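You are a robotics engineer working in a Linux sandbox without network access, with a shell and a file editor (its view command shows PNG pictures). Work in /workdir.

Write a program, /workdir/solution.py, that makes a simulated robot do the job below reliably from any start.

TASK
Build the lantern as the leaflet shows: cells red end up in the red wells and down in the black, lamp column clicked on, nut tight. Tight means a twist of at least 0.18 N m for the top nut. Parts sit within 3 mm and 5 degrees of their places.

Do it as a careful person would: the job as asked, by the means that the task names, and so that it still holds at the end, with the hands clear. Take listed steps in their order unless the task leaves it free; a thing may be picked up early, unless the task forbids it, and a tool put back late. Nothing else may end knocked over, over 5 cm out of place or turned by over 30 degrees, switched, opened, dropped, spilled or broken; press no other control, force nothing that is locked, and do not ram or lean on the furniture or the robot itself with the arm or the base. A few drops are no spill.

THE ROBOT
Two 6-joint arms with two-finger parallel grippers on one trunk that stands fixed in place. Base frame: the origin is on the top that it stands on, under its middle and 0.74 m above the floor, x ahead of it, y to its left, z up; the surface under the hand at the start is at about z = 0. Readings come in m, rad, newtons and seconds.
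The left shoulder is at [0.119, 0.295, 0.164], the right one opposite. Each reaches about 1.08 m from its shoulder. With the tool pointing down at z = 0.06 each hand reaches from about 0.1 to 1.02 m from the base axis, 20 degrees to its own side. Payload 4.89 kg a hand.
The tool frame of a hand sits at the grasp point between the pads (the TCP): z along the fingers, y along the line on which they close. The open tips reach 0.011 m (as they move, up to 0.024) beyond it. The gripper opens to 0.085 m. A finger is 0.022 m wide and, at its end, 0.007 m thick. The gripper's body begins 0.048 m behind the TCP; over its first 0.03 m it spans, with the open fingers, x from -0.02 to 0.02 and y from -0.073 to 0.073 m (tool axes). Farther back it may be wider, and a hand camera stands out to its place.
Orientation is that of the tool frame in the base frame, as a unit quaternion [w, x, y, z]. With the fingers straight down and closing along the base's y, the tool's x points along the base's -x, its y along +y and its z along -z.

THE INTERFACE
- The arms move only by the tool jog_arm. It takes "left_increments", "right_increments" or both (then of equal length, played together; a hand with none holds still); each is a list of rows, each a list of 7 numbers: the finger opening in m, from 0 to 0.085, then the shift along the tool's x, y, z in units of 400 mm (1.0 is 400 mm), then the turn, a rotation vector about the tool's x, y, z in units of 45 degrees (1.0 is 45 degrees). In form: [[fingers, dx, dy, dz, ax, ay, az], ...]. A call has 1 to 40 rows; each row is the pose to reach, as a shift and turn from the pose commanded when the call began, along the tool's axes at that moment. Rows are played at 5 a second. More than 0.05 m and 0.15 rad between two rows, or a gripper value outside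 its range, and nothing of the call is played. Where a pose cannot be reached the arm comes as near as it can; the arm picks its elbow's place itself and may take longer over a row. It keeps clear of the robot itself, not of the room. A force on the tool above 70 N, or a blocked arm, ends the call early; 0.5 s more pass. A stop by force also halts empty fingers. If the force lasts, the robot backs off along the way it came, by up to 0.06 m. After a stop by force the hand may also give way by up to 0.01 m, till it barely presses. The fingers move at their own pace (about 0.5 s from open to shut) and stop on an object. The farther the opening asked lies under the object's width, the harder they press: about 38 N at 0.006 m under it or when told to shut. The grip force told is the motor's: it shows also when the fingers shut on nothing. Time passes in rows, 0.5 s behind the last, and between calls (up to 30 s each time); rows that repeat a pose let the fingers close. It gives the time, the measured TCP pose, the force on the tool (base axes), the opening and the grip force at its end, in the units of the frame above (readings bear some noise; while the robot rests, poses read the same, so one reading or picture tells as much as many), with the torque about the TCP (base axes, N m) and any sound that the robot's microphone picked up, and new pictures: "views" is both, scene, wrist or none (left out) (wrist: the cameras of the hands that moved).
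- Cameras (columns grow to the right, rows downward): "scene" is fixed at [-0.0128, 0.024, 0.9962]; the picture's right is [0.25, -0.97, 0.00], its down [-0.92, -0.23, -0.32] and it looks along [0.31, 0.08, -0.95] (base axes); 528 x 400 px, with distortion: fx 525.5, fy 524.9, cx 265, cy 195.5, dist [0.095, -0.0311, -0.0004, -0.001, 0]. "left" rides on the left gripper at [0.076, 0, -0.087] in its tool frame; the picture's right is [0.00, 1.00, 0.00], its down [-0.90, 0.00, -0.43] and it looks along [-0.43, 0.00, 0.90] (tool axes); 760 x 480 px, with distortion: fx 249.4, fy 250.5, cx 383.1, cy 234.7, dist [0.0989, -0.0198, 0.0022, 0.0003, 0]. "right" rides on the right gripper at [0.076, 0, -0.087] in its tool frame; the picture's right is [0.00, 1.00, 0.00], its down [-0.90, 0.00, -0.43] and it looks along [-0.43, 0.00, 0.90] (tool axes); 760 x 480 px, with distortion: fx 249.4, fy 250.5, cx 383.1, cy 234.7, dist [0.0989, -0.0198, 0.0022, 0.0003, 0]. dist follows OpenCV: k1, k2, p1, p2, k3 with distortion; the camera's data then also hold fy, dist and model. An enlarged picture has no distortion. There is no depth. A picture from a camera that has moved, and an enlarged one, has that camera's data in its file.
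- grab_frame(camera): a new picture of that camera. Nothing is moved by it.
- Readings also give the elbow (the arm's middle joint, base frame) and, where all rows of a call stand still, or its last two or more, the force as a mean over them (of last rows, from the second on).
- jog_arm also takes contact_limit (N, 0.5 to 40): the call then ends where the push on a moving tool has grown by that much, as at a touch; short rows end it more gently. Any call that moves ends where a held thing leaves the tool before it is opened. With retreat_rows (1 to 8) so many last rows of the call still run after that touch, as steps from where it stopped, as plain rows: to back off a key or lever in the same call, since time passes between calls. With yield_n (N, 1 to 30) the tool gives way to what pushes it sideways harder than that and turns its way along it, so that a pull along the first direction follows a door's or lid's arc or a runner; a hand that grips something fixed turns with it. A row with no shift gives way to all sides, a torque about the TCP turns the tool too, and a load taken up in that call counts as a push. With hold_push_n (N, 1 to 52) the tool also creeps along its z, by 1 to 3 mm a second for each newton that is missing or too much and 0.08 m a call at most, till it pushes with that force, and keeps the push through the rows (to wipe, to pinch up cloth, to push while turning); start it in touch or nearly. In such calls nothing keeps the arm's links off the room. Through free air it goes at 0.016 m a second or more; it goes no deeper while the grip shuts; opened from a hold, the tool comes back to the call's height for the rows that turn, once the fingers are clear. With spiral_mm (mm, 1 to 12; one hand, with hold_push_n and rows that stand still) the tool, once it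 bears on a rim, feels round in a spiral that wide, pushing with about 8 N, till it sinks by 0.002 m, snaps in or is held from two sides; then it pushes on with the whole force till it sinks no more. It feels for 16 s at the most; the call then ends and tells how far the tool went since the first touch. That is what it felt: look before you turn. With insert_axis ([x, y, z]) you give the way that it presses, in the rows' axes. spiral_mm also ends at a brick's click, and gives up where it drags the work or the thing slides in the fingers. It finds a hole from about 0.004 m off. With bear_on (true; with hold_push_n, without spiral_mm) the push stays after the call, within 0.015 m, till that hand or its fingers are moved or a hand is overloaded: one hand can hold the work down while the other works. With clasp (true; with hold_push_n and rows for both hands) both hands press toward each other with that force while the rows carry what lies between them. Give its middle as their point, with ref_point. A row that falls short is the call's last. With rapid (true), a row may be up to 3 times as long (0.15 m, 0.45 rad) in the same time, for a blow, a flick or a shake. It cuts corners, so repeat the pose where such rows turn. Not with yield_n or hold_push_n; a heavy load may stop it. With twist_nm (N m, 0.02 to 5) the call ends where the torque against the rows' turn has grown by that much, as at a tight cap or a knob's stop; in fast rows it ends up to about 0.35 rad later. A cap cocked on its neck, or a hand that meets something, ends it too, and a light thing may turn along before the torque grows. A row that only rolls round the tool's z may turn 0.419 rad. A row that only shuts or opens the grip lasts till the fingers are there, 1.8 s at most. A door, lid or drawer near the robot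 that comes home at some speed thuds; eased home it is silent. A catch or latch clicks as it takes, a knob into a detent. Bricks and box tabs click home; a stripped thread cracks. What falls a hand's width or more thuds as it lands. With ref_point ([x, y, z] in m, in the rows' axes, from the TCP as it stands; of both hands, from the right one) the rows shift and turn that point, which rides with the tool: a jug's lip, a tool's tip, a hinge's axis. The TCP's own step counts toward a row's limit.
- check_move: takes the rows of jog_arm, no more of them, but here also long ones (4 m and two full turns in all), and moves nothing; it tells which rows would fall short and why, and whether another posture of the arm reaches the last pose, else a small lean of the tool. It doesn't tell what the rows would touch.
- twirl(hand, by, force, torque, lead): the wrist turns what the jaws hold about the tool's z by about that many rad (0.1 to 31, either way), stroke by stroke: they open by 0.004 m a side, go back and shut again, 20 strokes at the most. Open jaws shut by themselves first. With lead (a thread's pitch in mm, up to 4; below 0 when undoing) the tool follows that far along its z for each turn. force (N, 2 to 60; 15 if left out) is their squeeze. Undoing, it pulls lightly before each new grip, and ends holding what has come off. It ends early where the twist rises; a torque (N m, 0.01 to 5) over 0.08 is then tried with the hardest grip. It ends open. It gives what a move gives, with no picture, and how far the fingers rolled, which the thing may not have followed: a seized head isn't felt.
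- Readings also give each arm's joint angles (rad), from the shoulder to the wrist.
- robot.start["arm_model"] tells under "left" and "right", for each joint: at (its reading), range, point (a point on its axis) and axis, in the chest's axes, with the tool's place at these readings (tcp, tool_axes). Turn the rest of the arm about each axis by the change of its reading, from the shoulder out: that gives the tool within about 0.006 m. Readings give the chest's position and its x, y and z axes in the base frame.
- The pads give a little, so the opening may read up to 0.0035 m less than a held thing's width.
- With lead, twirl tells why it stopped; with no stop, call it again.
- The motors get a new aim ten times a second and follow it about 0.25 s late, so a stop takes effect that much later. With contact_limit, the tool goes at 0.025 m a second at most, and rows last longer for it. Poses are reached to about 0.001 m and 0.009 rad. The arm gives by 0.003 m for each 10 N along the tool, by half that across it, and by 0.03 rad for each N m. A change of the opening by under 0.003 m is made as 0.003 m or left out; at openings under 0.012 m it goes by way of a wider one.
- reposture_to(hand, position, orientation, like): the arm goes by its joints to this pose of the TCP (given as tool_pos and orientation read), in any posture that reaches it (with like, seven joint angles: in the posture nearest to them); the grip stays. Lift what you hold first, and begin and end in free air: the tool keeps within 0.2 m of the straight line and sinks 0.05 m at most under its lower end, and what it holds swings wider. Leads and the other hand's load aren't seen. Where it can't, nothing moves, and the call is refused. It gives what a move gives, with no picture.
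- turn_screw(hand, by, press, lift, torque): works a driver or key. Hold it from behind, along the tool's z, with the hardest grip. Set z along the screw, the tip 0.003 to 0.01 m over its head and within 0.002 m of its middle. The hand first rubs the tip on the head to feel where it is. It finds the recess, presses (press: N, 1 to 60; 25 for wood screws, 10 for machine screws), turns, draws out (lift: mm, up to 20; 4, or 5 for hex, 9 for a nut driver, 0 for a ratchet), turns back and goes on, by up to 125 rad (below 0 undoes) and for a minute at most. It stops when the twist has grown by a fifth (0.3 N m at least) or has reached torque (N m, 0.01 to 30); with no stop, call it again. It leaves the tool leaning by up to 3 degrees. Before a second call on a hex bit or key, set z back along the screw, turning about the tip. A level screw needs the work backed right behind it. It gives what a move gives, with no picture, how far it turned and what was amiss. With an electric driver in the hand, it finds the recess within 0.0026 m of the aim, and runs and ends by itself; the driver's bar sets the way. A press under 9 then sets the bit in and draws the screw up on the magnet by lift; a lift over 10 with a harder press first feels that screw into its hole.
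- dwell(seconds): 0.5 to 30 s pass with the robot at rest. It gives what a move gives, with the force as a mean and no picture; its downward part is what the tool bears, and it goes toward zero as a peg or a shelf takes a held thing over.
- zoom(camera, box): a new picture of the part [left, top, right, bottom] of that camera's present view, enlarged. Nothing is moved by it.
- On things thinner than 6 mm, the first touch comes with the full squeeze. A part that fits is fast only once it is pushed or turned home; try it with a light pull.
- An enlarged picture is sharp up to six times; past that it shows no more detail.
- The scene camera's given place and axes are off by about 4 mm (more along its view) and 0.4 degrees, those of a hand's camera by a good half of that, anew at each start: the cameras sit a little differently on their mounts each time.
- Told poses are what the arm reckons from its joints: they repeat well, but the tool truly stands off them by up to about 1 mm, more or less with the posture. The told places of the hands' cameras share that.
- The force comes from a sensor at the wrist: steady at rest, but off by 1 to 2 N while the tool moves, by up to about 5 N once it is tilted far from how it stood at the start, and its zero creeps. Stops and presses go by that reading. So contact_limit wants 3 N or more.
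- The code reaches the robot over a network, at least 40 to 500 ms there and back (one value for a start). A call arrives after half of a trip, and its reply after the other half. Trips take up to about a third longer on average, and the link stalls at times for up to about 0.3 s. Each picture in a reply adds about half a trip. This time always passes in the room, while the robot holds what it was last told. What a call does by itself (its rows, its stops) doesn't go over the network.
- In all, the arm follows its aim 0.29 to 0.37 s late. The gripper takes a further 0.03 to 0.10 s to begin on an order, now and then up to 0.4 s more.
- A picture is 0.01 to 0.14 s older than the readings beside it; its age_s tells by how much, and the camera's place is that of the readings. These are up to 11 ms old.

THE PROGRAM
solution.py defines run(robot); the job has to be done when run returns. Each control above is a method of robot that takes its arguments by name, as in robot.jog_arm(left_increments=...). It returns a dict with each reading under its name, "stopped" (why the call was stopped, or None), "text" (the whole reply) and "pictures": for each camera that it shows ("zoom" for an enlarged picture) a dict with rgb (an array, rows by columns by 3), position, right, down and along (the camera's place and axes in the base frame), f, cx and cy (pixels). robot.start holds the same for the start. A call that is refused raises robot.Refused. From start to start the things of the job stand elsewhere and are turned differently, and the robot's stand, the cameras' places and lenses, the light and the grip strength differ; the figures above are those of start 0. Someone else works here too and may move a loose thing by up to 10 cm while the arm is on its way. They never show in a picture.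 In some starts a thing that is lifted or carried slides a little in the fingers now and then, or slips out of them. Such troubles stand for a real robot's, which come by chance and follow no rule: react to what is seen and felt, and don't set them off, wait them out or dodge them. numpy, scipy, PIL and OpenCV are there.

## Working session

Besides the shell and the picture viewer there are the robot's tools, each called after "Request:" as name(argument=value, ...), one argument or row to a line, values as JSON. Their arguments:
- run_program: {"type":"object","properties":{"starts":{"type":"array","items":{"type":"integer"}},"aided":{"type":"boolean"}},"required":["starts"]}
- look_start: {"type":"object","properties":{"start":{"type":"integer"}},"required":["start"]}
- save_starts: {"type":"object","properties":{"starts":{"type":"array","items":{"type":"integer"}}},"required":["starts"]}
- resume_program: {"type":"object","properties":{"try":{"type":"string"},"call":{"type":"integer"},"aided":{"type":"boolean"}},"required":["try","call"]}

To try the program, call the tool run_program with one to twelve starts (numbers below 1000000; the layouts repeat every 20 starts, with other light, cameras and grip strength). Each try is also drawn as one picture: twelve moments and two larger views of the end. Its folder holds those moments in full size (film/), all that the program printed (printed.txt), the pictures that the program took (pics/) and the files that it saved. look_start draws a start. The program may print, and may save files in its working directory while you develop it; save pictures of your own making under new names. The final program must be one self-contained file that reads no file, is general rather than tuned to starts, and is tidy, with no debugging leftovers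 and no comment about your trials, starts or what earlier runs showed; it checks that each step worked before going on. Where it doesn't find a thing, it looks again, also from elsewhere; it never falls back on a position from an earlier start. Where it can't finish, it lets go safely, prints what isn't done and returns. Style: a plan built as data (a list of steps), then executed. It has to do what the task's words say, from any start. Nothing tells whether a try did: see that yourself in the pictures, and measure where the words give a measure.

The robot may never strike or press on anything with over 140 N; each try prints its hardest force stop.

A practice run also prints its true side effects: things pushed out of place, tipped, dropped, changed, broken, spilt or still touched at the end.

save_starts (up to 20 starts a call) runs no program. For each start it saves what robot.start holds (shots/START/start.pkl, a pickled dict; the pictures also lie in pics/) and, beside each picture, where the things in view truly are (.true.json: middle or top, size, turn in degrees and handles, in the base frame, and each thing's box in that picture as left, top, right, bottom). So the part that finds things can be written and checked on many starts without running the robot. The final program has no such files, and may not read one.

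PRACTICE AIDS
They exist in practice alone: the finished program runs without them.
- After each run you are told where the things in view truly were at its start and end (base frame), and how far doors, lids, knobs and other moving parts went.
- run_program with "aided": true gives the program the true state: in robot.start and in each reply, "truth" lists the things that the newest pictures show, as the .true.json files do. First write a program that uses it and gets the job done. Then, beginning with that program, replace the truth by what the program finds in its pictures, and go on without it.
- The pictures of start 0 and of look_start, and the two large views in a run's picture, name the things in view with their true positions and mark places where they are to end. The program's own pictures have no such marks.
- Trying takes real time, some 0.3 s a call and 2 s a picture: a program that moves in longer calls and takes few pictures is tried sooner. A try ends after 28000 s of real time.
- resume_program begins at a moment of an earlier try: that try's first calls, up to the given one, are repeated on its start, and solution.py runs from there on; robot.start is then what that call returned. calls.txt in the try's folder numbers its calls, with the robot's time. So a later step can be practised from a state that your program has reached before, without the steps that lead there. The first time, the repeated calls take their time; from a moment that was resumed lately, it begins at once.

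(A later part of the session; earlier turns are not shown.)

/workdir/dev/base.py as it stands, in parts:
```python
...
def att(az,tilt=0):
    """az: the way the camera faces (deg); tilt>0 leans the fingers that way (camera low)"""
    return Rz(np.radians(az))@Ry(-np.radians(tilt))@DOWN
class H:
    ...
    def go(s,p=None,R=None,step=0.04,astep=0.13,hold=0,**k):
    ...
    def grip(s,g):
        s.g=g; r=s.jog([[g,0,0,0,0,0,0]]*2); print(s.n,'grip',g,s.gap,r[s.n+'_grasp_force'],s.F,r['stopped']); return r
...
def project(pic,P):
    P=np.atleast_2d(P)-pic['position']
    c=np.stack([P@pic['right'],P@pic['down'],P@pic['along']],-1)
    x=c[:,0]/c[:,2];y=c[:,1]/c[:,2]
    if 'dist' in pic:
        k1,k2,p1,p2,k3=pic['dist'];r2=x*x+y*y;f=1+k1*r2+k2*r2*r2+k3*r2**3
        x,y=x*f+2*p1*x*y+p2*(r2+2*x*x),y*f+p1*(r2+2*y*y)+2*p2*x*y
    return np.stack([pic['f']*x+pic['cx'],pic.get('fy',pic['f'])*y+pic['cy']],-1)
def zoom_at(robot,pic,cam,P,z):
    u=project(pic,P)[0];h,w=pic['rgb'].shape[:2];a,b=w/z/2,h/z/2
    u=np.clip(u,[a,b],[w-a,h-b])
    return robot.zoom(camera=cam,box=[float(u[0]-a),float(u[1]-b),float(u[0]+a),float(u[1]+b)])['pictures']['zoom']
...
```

View /workdir/m.png

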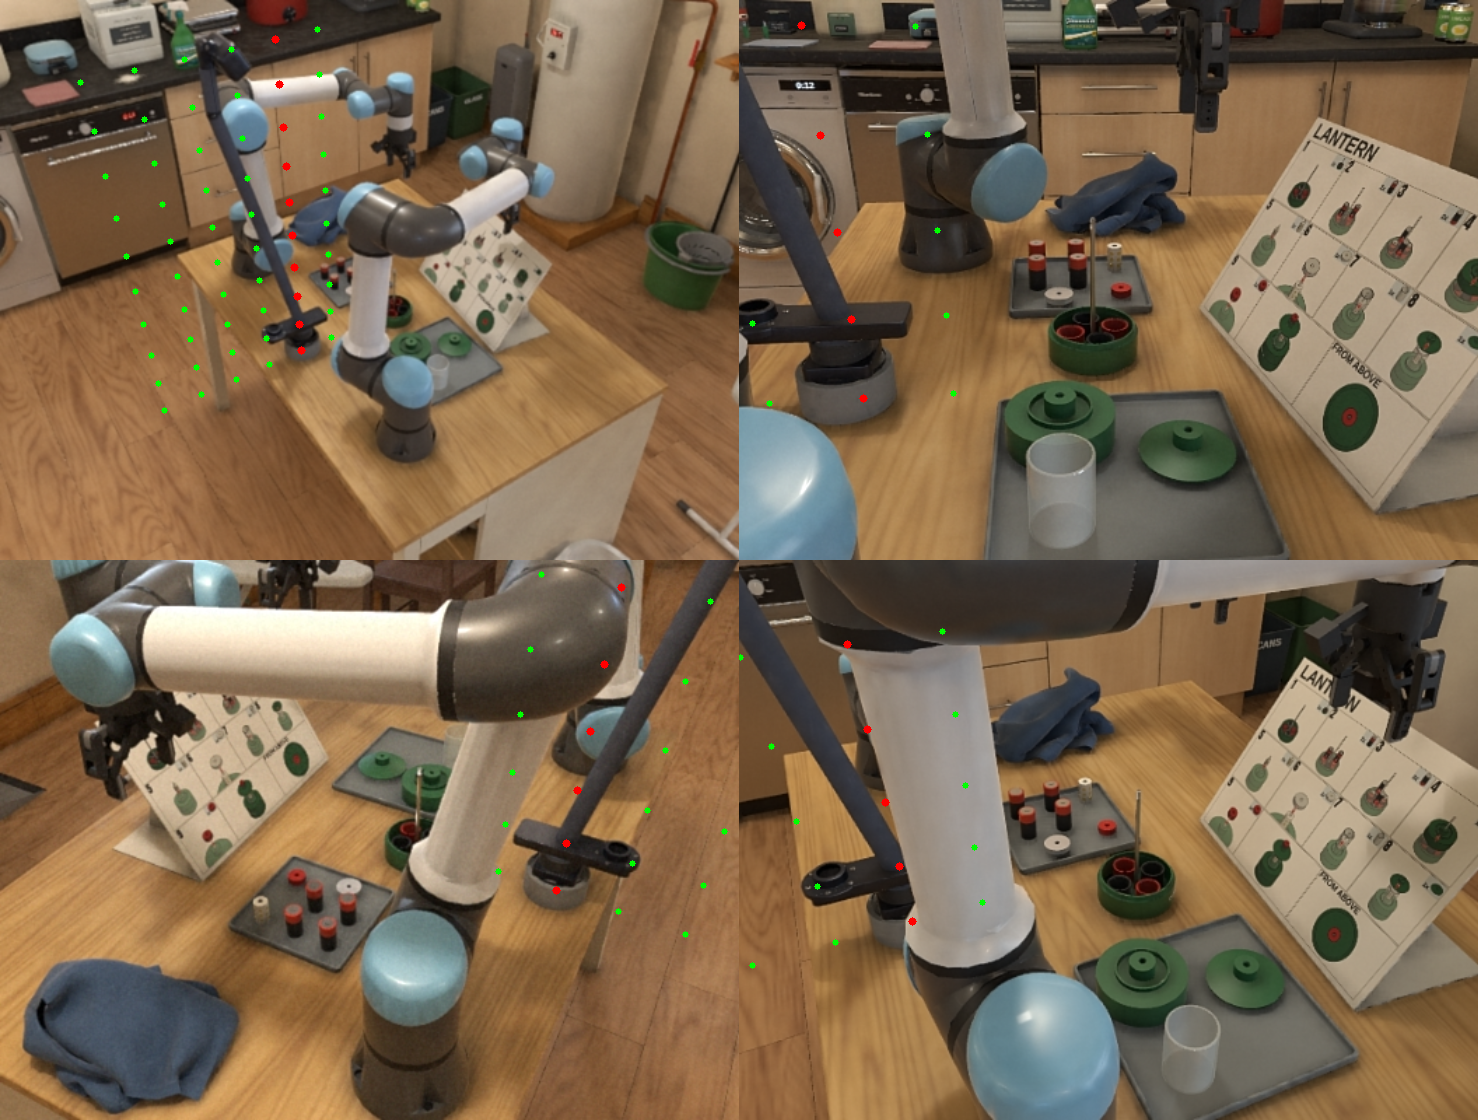

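```bash
cd /workdir; cat > dev/e2.py <<'E'
import builtins,io
LOG=open('log.txt','w')
def print(*a): builtins.print(*a,file=LOG,flush=True)
def run(robot):
    L=H(robot,'left');Rr=H(robot,'right')
    B=np.array([0.344,-0.032,0])
    D=[]
    def view(h,target,az,tilt,dist,z,tag,off=0):
        # camera at `dist` from the target, which lies `off` degrees above the optical axis in the picture
        R=att(az,tilt)
        d=att(az,tilt-off)@np.array([-0.43,0,0.903])
        cam=np.array(target)-d*dist
        p=cam-R@np.array([0.076,0,-0.087])
        h.st=robot.dwell(seconds=0.5)
        h.go(p,R)
        pic=h.pic()
        zz=zoom_at(robot,pic,h.n,target,z)
        D.append(dict(tag=tag,hand=h.n,p=h.p,R=h.R,q=h.q,pic=pic,zoom=zz))
    T=B+[0,0,0.04]
    Rr.go([0.42,-0.1,0.36],att(0))
    for az,tilt,dist in [(0,0,0.29),(0,-25,0.30),(90,0,0.29),(90,15,0.29),(150,0,0.29),(90,0,0.4),(0,0,0.4),(-90,0,0.29),(-90,15,0.29),(0,15,0.29)]:
        view(Rr,T,az,tilt,dist,3,'base',off=15)
    Rr.go([0.33,-0.2,0.3],att(45))
    Rr.go([0.33,-0.2,0.3],att(90))
    view(Rr,[0.344,-0.032,0.09],90,45,0.17,1.2,'baseside',off=20)
    Rr.go([0.33,-0.2,0.3],att(90))
    Rr.go([0.35,-0.45,0.3],att(90))
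    view(Rr,[0.411,-0.23,0.02],90,40,0.19,3,'hood',off=0)
    Rr.go([0.35,-0.3,0.3],att(60))
    L.st=Rr.st
    L.go([0.42,0.2,0.36],att(0))
    for az,tilt,dist in [(0,0,0.29),(0,-25,0.30),(-90,0,0.29),(-90,15,0.29),(-150,0,0.29),(-90,0,0.4),(0,0,0.4),(90,0,0.29),(90,15,0.29),(0,15,0.29)]:
        view(L,T,az,tilt,dist,3,'base',off=15)
    L.go([0.33,0.1,0.3],att(-45))
    L.go([0.33,0.1,0.3],att(-90))
    L.go([0.30,-0.1,0.3],att(-90))
    view(L,[0.287,-0.192,0.04],-90,20,0.22,3,'cover',off=0)
    view(L,[0.285,-0.315,0.04],-90,30,0.24,3,'globe',off=0)
    L.go([0.33,-0.15,0.3],att(-90))
    L.go([0.33,0.2,0.35],att(0))
    # the left hand seen from its side
    Rr.st=L.st
    Rr.go([0.35,-0.15,0.4],att(90,30))
    view(Rr,[0.31,0.2,0.43],90,80,0.3,1.7,'hand',off=15)
    L.st=Rr.st
    L.grip(0.026)
    Rr.st=L.st
    view(Rr,[0.31,0.2,0.43],90,80,0.3,1.7,'hand',off=15)
    print('left at',L.p,L.R)
    L.go([0.33,0.2,0.35],att(-90))
    view(Rr,[0.33,0.2,0.43],90,80,0.3,1.7,'hand',off=15)
    L.grip(0.085)
    view(Rr,[0.33,0.2,0.43],90,80,0.3,1.7,'hand',off=15)
    L.go([0.45,0.45,0.35],att(0))
    Rr.st=L.st
    Rr.go([0.33,0.0,0.35],att(90,30))
    Rr.go([0.33,0.14,0.30],att(90,30))
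    view(Rr,[0.29,0.12,0.014],90,0,0.25,6,'cone',off=0)
    Rr.go([0.38,0.2,0.25],att(120,0))
    Rr.go([0.40,0.2,0.13],att(180,30))
    pic=Rr.pic()
    for tag,t in [('cone',[0.29,0.12,0.014]),('nut',[0.38,0.135,0.014]),('column',[0.38,0.235,0.026]),('cell',[0.32,0.175,0.03])]:
        zz=zoom_at(robot,pic,'right',t,5)
        D.append(dict(tag=tag,hand='right',p=Rr.p,R=Rr.R,q=Rr.q,pic=pic,zoom=zz))
    pickle.dump(D,open('D.pkl','wb'))
E
cat dev/base.py dev/e2.py > solution.py
```

```text
(no output)
```

Request:
run_program(
  starts=[15],
  aided=true,
)

```text
start 15: the program ran to its end; ended at 178 s after 142 calls; force stops 0; side effects: none; picture: runs/005_start15/film.png
truly, at the start (base frame, m): lantern base middle [0.344, -0.032, 0.091], turned 31.0 degrees; lantern cell middle [0.26, 0.235, 0.031], turned -180.0 degrees; lantern cell middle [0.26, 0.175, 0.031], turned -180.0 degrees; lantern cell middle [0.32, 0.235, 0.031], turned -180.0 degrees; lantern cell middle [0.32, 0.175, 0.031], turned -180.0 degrees; cell cover middle [0.287, -0.192, 0.032], turned 180.0 degrees; reflector cone middle [0.29, 0.12, 0.014], turned -180.0 degrees; lantern globe middle [0.285, -0.315, 0.044], turned 180.0 degrees; lantern hood middle [0.411, -0.23, 0.022], turned 180.0 degrees; lamp column middle [0.38, 0.235, 0.026], turned -180.0 degrees; top nut middle [0.38, 0.135, 0.014], turned -180.0 degrees; lantern leaflet middle [0.596, -0.002, 0.133], turned -92.0 degrees; blue shorts middle [0.421, 0.491, 0.034], its own corners (two of the hem, then the upper outer ends) [[0.431, 0.537, 0.001], [0.302, 0.528, 0.001], [0.303, 0.424, 0.005], [0.451, 0.398, 0.002]], the middle of its top edge [0.345, 0.471, 0.001], 18% lying open; globe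 tray middle [0.345, -0.25, 0.007], turned -90.0 degrees; cell tray middle [0.32, 0.18, 0.007], turned -90.0 degrees
truly, at the end (base frame, m): lantern base middle [0.344, -0.032, 0.091], turned 31.0 degrees; lantern cell middle [0.26, 0.235, 0.031], turned -180.0 degrees; lantern cell middle [0.26, 0.175, 0.031], turned -180.0 degrees; lantern cell middle [0.32, 0.235, 0.031], turned -180.0 degrees; lantern cell middle [0.32, 0.175, 0.031], turned -180.0 degrees; cell cover middle [0.287, -0.192, 0.032], turned 180.0 degrees; reflector cone middle [0.29, 0.12, 0.014], turned -180.0 degrees; lantern globe middle [0.285, -0.315, 0.044], turned 180.0 degrees; lantern hood middle [0.411, -0.23, 0.022], turned 180.0 degrees; lamp column middle [0.38, 0.235, 0.026], turned -180.0 degrees; top nut middle [0.38, 0.135, 0.014], turned -180.0 degrees; cell tray middle [0.32, 0.18, 0.007], turned -90.0 degrees; lantern leaflet middle [0.596, -0.002, 0.133], turned -92.0 degrees; blue shorts middle [0.421, 0.491, 0.034], its own corners (two of the hem, then the upper outer ends) [[0.431, 0.537, 0.001], [0.302, 0.528, 0.001], [0.303, 0.424, 0.005], [0.451, 0.398, 0.002]], the middle of its top edge [0.345, 0.471, 0.001], 18% lying open
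```

```bash
cd /workdir; ls runs/005_start15; grep -v 'None$' runs/005_start15/log.txt | cut -c1-400; python3 - <<'E'
import pickle,numpy as np
from PIL import Image
D=pickle.load(open('runs/005_start15/D.pkl','rb'))
print([d['tag'] for d in D])
a=[d['zoom']['rgb'] for d in D if d['tag']=='hand']
Image.fromarray(np.vstack([np.hstack(a[:2]),np.hstack(a[2:4])])).save('m0.png')
a=[d['zoom']['rgb'] for d in D if d['tag'] in('baseside','hood','cover','globe')]+[d['zoom']['rgb'] for d in D[-4:]]
Image.fromarray(np.vstack([np.hstack(a[i:i+2]) for i in range(0,8,2)])).save('m1.png')
E
```

```text
D.pkl
calls.txt
film
film.png
log.txt
pics
printed.txt
solution.py
left at [0.3305 0.199  0.3521] [[-1.    -0.002  0.002]
 [-0.002  1.     0.008]
 [-0.002  0.008 -1.   ]]
['base', 'base', 'base', 'base', 'base', 'base', 'base', 'base', 'base', 'base', 'baseside', 'hood', 'base', 'base', 'base', 'base', 'base', 'base', 'base', 'base', 'base', 'base', 'cover', 'globe', 'hand', 'hand', 'hand', 'hand', 'cone', 'cone', 'nut', 'column', 'cell']
```

View /workdir/m0.png

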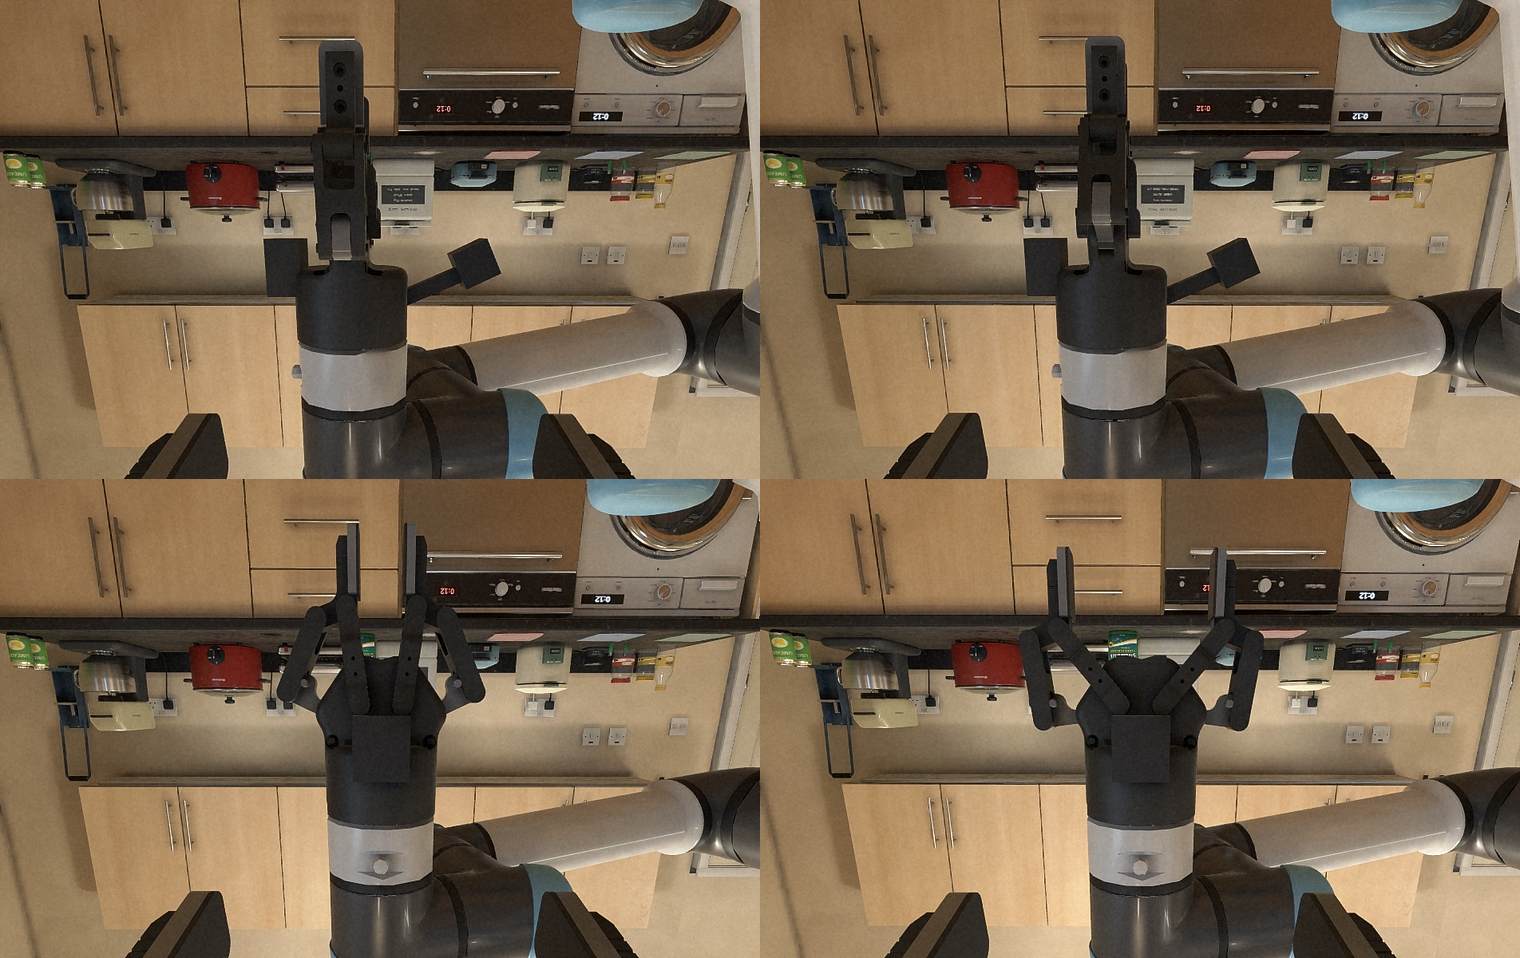

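View /workdir/m1.png

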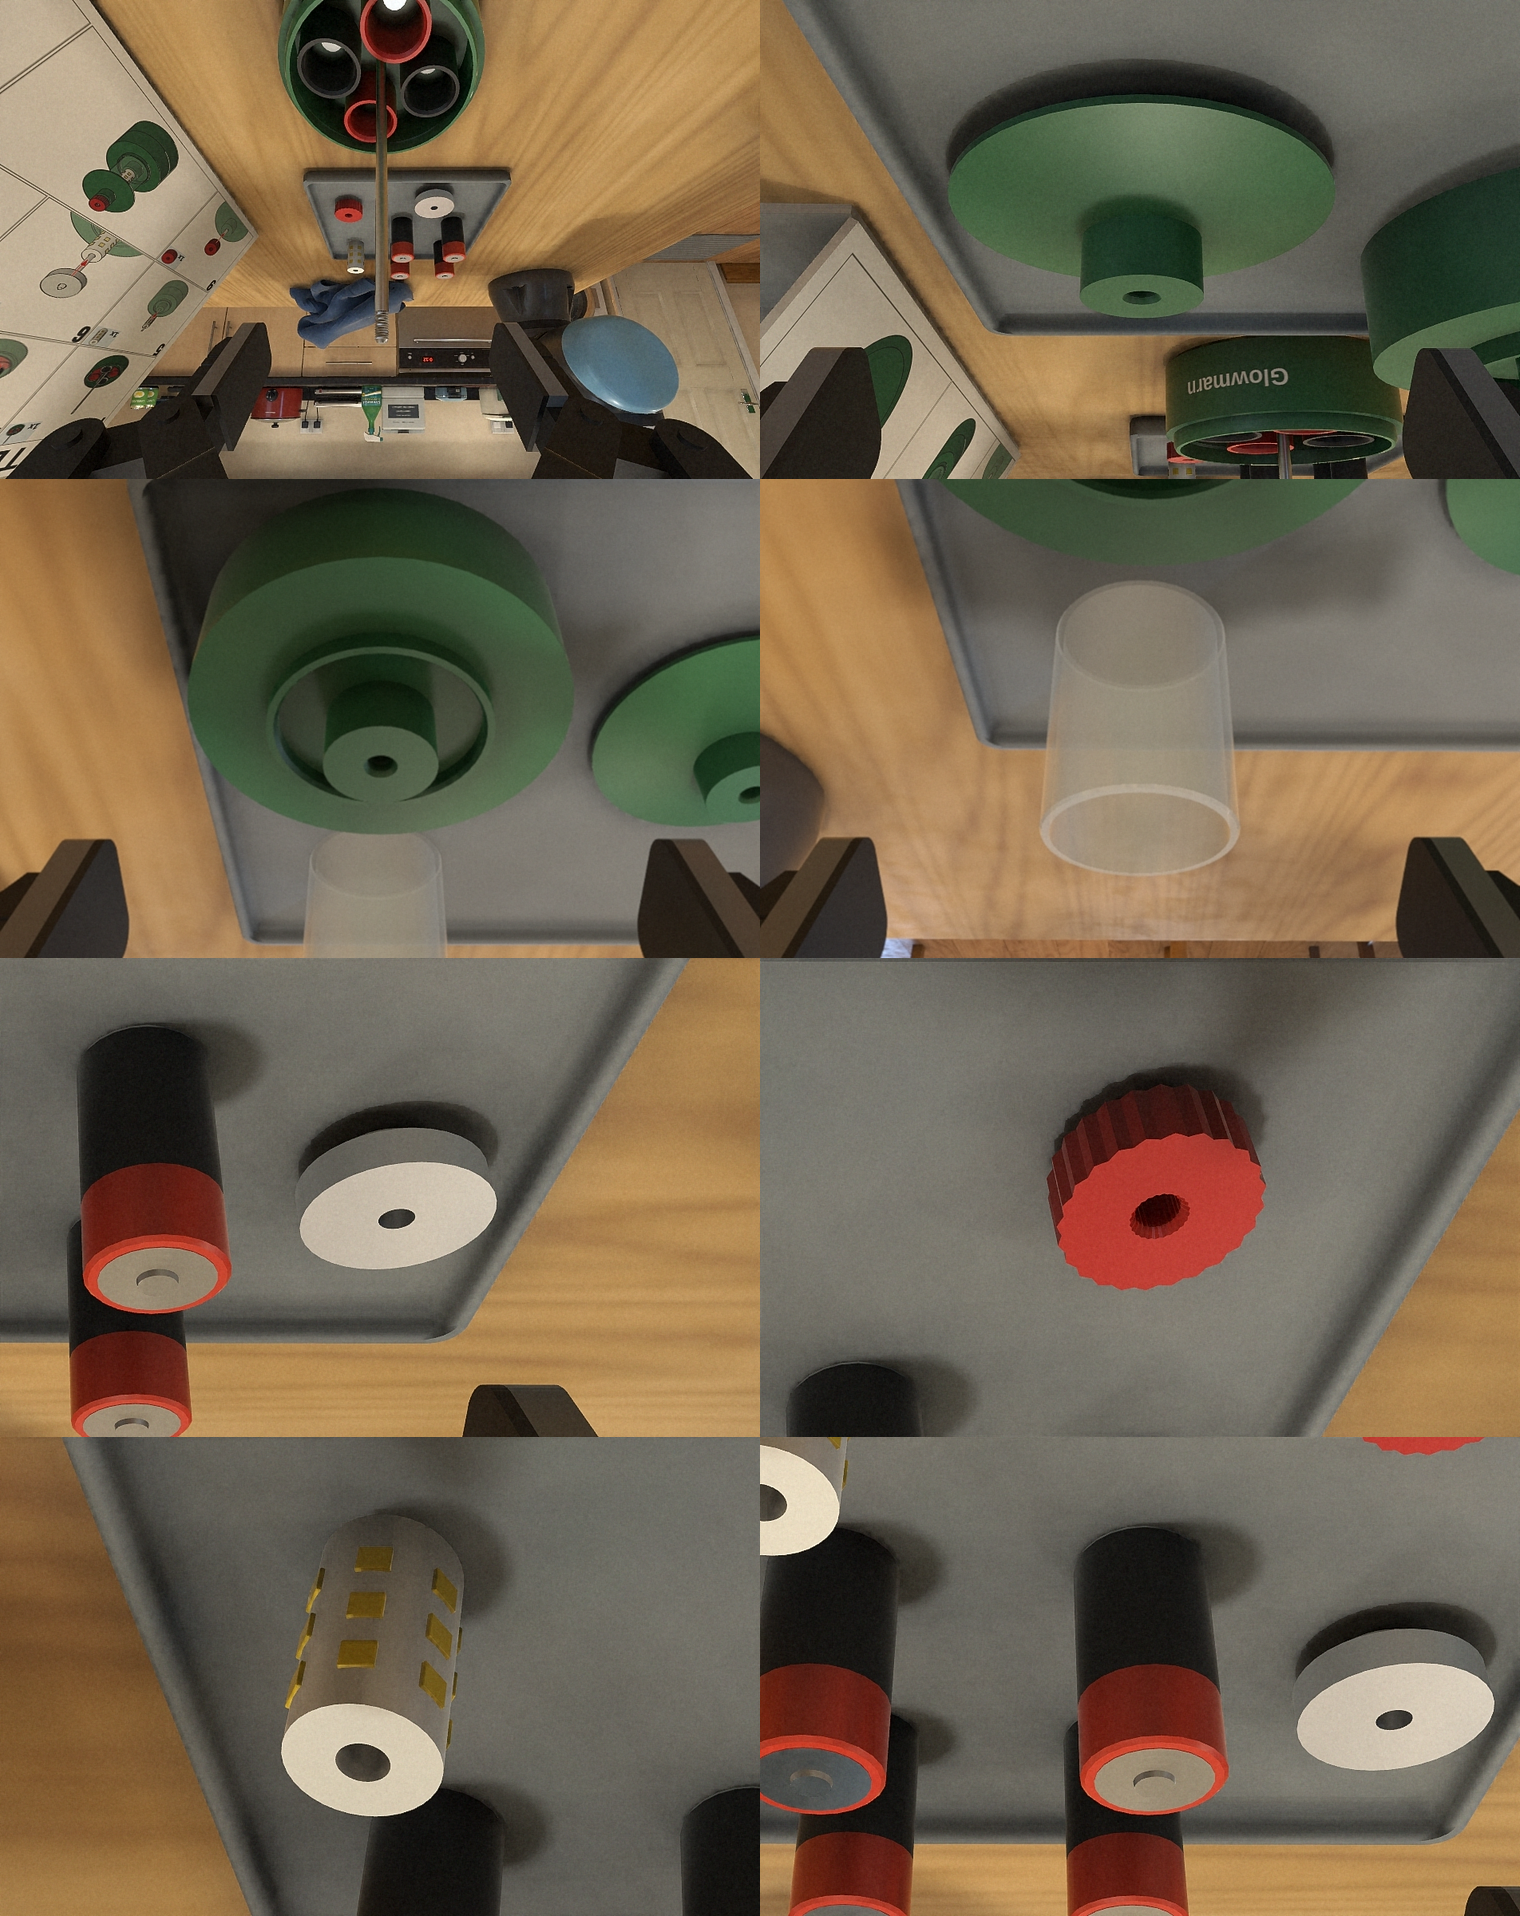

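```bash
cd /workdir; cat > dev/m1.py <<'E'
exec(open('dev/base.py').read())
from PIL import Image
from scipy.optimize import least_squares
D=pickle.load(open('runs/005_start15/D.pkl','rb'))
def cam(pic,c):
    A=np.stack([pic['right'],pic['down'],pic['along']],1); u,_,v=np.linalg.svd(A);A=u@v
    return pic['position']+A@c[:3], A@Ro.from_rotvec(c[3:]).as_matrix()
def proj(pic,c,P):
    o,A=cam(pic,c); X=(P-o)@A
    return X[:,:2]/X[:,2:]*pic['f']+[pic['cx'],pic['cy']]
def feat(pic,k):
    im=cv2.GaussianBlur(pic['rgb'].astype(np.float32),(0,0),0.8)
    return {'red':im[...,0]-im[...,1],'green':im[...,1]-im[...,0],'lum':im.mean(2),'G':im[...,1]}[k]
def circ(c,r,a): return np.c_[c[0]+r*np.cos(a),c[1]+r*np.sin(a),c[2]+0*a]
def edges(pic,c,cen,r,k,sign,w,a=np.linspace(0,2*np.pi,120,endpoint=False)):
    u=proj(pic,c,circ(cen,r,a));t=proj(pic,c,circ(cen,r,a+1e-3))-u;n=np.c_[t[:,1],-t[:,0]];n/=np.linalg.norm(n,axis=1)[:,None]
    o=proj(pic,c,circ(cen,r+1e-3,a))-u; n*=np.sign((n*o).sum(1))[:,None]
    s=np.arange(-w-1,w+1.01,0.5)
    U=(u[:,None]+s[None,:,None]*n[:,None]).astype(np.float32)
    v=cv2.remap(feat(pic,k),U[...,0],U[...,1],cv2.INTER_LINEAR,borderMode=cv2.BORDER_REPLICATE)
    g=(v[:,:-2]-v[:,2:]); g=g*sign if sign else abs(g)
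    i=g[:,1:-1].argmax(1)+1;j=np.arange(len(a))
    y0,y1,y2=g[j,i-1],g[j,i],g[j,i+1]
    off=s[i+1]+0.5*np.clip(0.5*(y0-y2)/np.minimum(y0-2*y1+y2,-1e-6),-1,1)
    ok=(y1>1.5)&(u>3).all(1)&(u<[755,475]).all(1)
    return a[ok],(u+off[:,None]*n)[ok],n[ok]
cal={}
def model(x):
    bx,by,yaw,Rw,zw,ro,rs,zs=x[:8]
    return [([bx+s*Rw*np.cos(yaw),by+s*Rw*np.sin(yaw),zw],ro,'red',1) for s in(1,-1)]
for hand in ['right','left']:
    V=[d['zoom'] for d in D if d['tag']=='base' and d['hand']==hand]
    x=np.r_[0.344,-0.032,np.radians(76),0.0294,0.038,0.0171,0.056,0.036,np.zeros(6)]
    for w in [20,10,5,3,3]:
        E=[[edges(p,x[8:],c,r,k,s,w) for c,r,k,s in model(x)] for p in V]
        def res(x,split=False):
            out=[np.concatenate([((proj(p,x[8:],circ(c,r,a))-u)*n).sum(1) for (c,r,k,s),(a,u,n) in zip(model(x),e)]) for p,e in zip(V,E)]
            return out if split else np.concatenate(out)
        x=least_squares(res,x,loss='cauchy',f_scale=max(0.5,w/8),x_scale=1e-3).x
    print(hand,x[:2]*1000,np.degrees(x[2]),x[3:6]*1000,'cam',x[8:11]*1000,np.degrees(x[11:]),[round(float(np.median(abs(r))),2) for r in res(x,True)])
    cal[hand]=x
    for p,e in zip(V,E):
        def r1(d):
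            y=x.copy();y[:2]+=d[:2];y[4]+=d[2];y[2]+=d[3]
            return np.concatenate([((proj(p,y[8:],circ(c,r,a))-u)*n).sum(1) for (c,r,k,s),(a,u,n) in zip(model(y),e)])
        o=least_squares(r1,np.zeros(4),loss='cauchy',f_scale=.5,x_scale=1e-3)
        print('   ',o.x*1000,np.median(abs(o.fun)))
pickle.dump(cal,open('cal15.pkl','wb'))
E
python3 dev/m1.py
```

```text
right [344.006  -32.4434] 76.0155634644005 [29.0719 36.0313 17.0947] cam [-0.6605  1.2256 -0.8198] [-0.1924  0.0328 -0.0749] [0.11, 0.18, 0.16, 0.12, 0.12, 0.12, 0.09, 0.1, 0.3, 0.22]
    [-0.0226 -0.042   0.0979  0.0463] 0.08877475730124668
    [0.0546 0.0918 0.0384 0.0715] 0.0954546385189091
    [ 0.07   -0.0114 -0.2459 -0.336 ] 0.10536833033425905
    [-0.0196 -0.0901  0.2596  0.2247] 0.11439346768250157
    [ 0.0129  0.0199 -0.2522  0.0287] 0.11097270026559797
    [-0.018   0.0191 -0.0216 -0.0296] 0.11534518710614483
    [-0.0201 -0.0372 -0.0683 -0.1022] 0.09788725481345277
    [-0.0353  0.0401  0.1661  0.1937] 0.08890815949077621
    [-0.0153 -0.157   0.0073 -0.0685] 0.09684804683195329
    [-0.062   0.1091 -0.0055 -0.4096] 0.09080119005017898
left [344.5109 -32.5122] 76.51675506023963 [29.1754 35.5933 17.2624] cam [ 0.339   0.4203 -3.2302] [ 0.1477  0.1504 -0.4312] [0.1, 0.23, 0.2, 0.66, 0.11, 0.45, 0.24, 0.21, 0.22, 0.14]
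    [-0.0332 -0.0031  0.0783  0.3608] 0.09867145636447258
    [-0.0406 -0.1302  0.028  -0.0035] 0.10941171509456168
    [ 0.0614 -0.1091 -0.0804 -0.4994] 0.12216252949266902
    [-0.0964  0.3991  0.1177 -0.8529] 0.13392161960938534
    [ 0.0156 -0.0216 -0.1038  1.0255] 0.10361911645259714
    [ 0.2928  0.0323 -0.2626 -0.7211] 0.1412469672524082
    [ 0.0922 -0.1703 -0.1652  0.3105] 0.13163828542786593
    [-0.0661  0.1001 -0.0635 -0.1122] 0.11219111699024803
    [-0.0229 -0.0321  0.3245 -1.1625] 0.12127897546988374
    [-0.0689 -0.0387  0.082   1.83  ] 0.12399023469129944
```

```bash
cd /workdir; cat > dev/m2.py <<'E'
src=open('dev/m1.py').read()
exec(src[:src.index('cal={}')])
import json
cal=pickle.load(open('cal15.pkl','rb'))
def ld(n,hand):
    j=json.load(open(f'runs/004_start15/pics/{n}_zoom.json'));j={k:np.array(v) if isinstance(v,list) else v for k,v in j.items()}
    j['rgb']=np.array(Image.open(f'runs/004_start15/pics/{n}_zoom.png').convert('RGB'));return (j,cal[hand][8:])
def dd(tag,i=None): 
    r=[(d['zoom'],cal[d['hand']][8:]) for d in D if d['tag']==tag]
    return r if i is None else [r[k] for k in i]
OUT=[]
def fit(name,V,c0,C,ws=(8,5,3,3),show=0):
    x=np.array(list(c0)+[v/1000 for c in C for v in c[:2]]);x0=x.copy()
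    def arcs(p,c,kind):
        o,A=cam(p,c);az=np.arctan2(o[1]-x[1],o[0]-x[0])
        return {'all':np.linspace(0,2*np.pi,120),'near':az+np.linspace(-1.1,1.1,50),'far':az+np.pi+np.linspace(-1.3,1.3,50)}[kind]
    for w in ws:
        E=[[edges(p,c,[x[0],x[1],x[3+2*i]],x[2+2*i],k[2],k[3],w,arcs(p,c,k[4])) for i,k in enumerate(C)] for p,c in V]
        def res(x):
            return np.concatenate([((proj(p,c,circ([x[0],x[1],x[3+2*i]],x[2+2*i],a))-u)*n).sum(1) for (p,c),e in zip(V,E) for i,(a,u,n) in enumerate(e)]+[(x-x0)*100])
        o=least_squares(res,x,loss='cauchy',f_scale=max(.5,w/6),x_scale=1e-3);x=o.x
    print(name,x[:2]*1000,[(round(float(r*1000),2),round(float(z*1000),2)) for r,z in x[2:].reshape(-1,2)],np.median(abs(o.fun)))
    p,c=V[show];im=p['rgb'].copy()
    for r,z in x[2:].reshape(-1,2):
        for u in proj(p,c,circ([x[0],x[1],z],r,np.linspace(0,6.28,40))): cv2.circle(im,(int(round(u[0])),int(round(u[1]))),1,(255,255,0),-1)
    OUT.append(im[:,120:640])
fit('base',dd('base',range(10))+[ld('016','right')],[0.344,-0.03244],[(56,0,'green',1,'near'),(56,36,'green',1,'far'),(53,40,'G',1,'near'),(50.5,40,'G',-1,'all')],show=10)
fit('cover',dd('cover')+[ld('004','right')],[0.287,-0.192],[(56,38,'green',1,'far'),(56,6,'green',1,'near'),(16,58,'G',1,'all'),(4.2,58,'G',-1,'all'),(33,42,'G',1,'near'),(30.5,42,'G',-1,'all')],ws=(12,8,5,3,3))
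fit('hood',dd('hood')+[ld('005','right')],[0.411,-0.230],[(48,14,'green',1,'all'),(15,37,'G',0,'all'),(4.2,37,'G',-1,'all')],ws=(12,8,5,3,3))
fit('globe',dd('globe')+[ld('006','right')],[0.285,-0.315],[(29,81,'lum',1,'all'),(26.5,81,'lum',-1,'all'),(29,6,'lum',1,'near')],ws=(8,5,3,3))
fit('cone',dd('cone')+[ld('024','left')],[0.29,0.12],[(20,22,'lum',1,'all'),(3.6,22,'lum',-1,'all')],ws=(20,12,8,5,3,3),show=1)
fit('nut',dd('nut')+[ld('023','left')],[0.38,0.135],[(14.5,17,'red',1,'all'),(4.2,17,'red',-1,'all')],ws=(20,12,8,5,3,3))
fit('column',dd('column')+[ld('022','left')],[0.38,0.235],[(10.5,46,'lum',1,'all'),(3.6,46,'lum',-1,'all')],ws=(20,12,8,5,3,3))
fit('cell',dd('cell')+[ld('025','left')],[0.32,0.175],[(13,53.5,'red',1,'far'),(10.5,54.5,'red',-1,'all'),(13,37,'red',1,'near'),(13,7,'lum',-1,'near')],ws=(20,12,8,5,3,3))
Image.fromarray(np.vstack([np.hstack(OUT[:3]),np.hstack(OUT[3:6]),np.hstack(OUT[6:]+[OUT[0]*0])])).save('m.png')
# gripper
d=[d for d in D if d['tag']=='hand'][1];p=d['zoom'];o,A=cam(p,cal['right'][8:])
P0=np.array([0.3305,0.199,0.3521]);R0=np.array([[-1,-.002,.002],[-.002,1,.008],[-.002,.008,-1]])
for n,u,y in [('tip',(1086-760,37),-.016),('tip2',(1126-760,37),-.016),('box',(1025-760,238),-.017),('box',(1025-760,295),-.017),('box',(1067-760,238),-.017),('cam',(1243-760,237),-.014),('cam',(1260-760,272),-.014),('cam',(1224-760,288),-.014),('cam',(1208-760,253),-.014),('shoulder',(1058-760,270),0),('shoulder',(1166-760,270),0),('link',(1078-760,118),-0.035),('link',(1130-760,118),-0.035)]:
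    v=A@np.array([(u[0]-p['cx'])/p['f'],(u[1]-p['cy'])/p['f'],1]);oo=R0.T@(o-P0);v=R0.T@v
    print(n,(oo+v*(y-oo[1])/v[1])*1000)
E
python3 dev/m2.py
```

```text
base [343.9884 -32.4561] [(56.16, 2.25), (56.03, 34.04), (51.36, 41.1), (49.47, 41.1)] 0.20414901304310196
cover [ 287.0882 -191.9859] [(56.04, 40.35), (58.24, 10.32), (16.0, 58.59), (4.75, 58.7), (32.96, 46.18), (30.82, 46.7)] 0.39349112504334316
hood [ 411.2261 -230.0206] [(48.09, 14.28), (15.05, 37.4), (4.69, 37.42)] 0.1566413490134326
globe [ 285.2606 -314.8548] [(28.97, 80.85), (26.08, 81.72), (28.66, 6.4)] 0.40014501786240897
cone [290.3624 119.4621] [(19.99, 23.07), (3.74, 23.08)] 1.70356064000058
nut [380.4626 135.031 ] [(14.73, 21.63), (3.24, 20.22)] 0.5884081110643443
column [379.7963 235.8684] [(11.12, 46.07), (3.76, 46.08)] 0.26096964952739776
cell [319.8125 174.732 ] [(13.03, 54.32), (10.59, 55.0), (13.99, 39.92), (12.55, 6.65)] 0.33959668114824715
tip [-10.2397 -16.      24.9048]
tip2 [ 12.0368 -16.      24.8671]
box [-51.5338 -17.     -83.4693]
box [ -53.9996  -17.     -118.8654]
box [-25.4796 -17.     -83.4764]
cam [ 84.1313 -14.     -82.9475]
cam [  96.2856  -14.     -104.5624]
cam [  73.8414  -14.     -114.7462]
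cam [ 62.6571 -14.     -92.7154]
shoulder [ -35.2413    0.     -104.4887]
shoulder [  37.0559    0.     -104.4897]
link [-13.7327 -35.     -20.1635]
link [ 14.4741 -35.     -20.1961]
```

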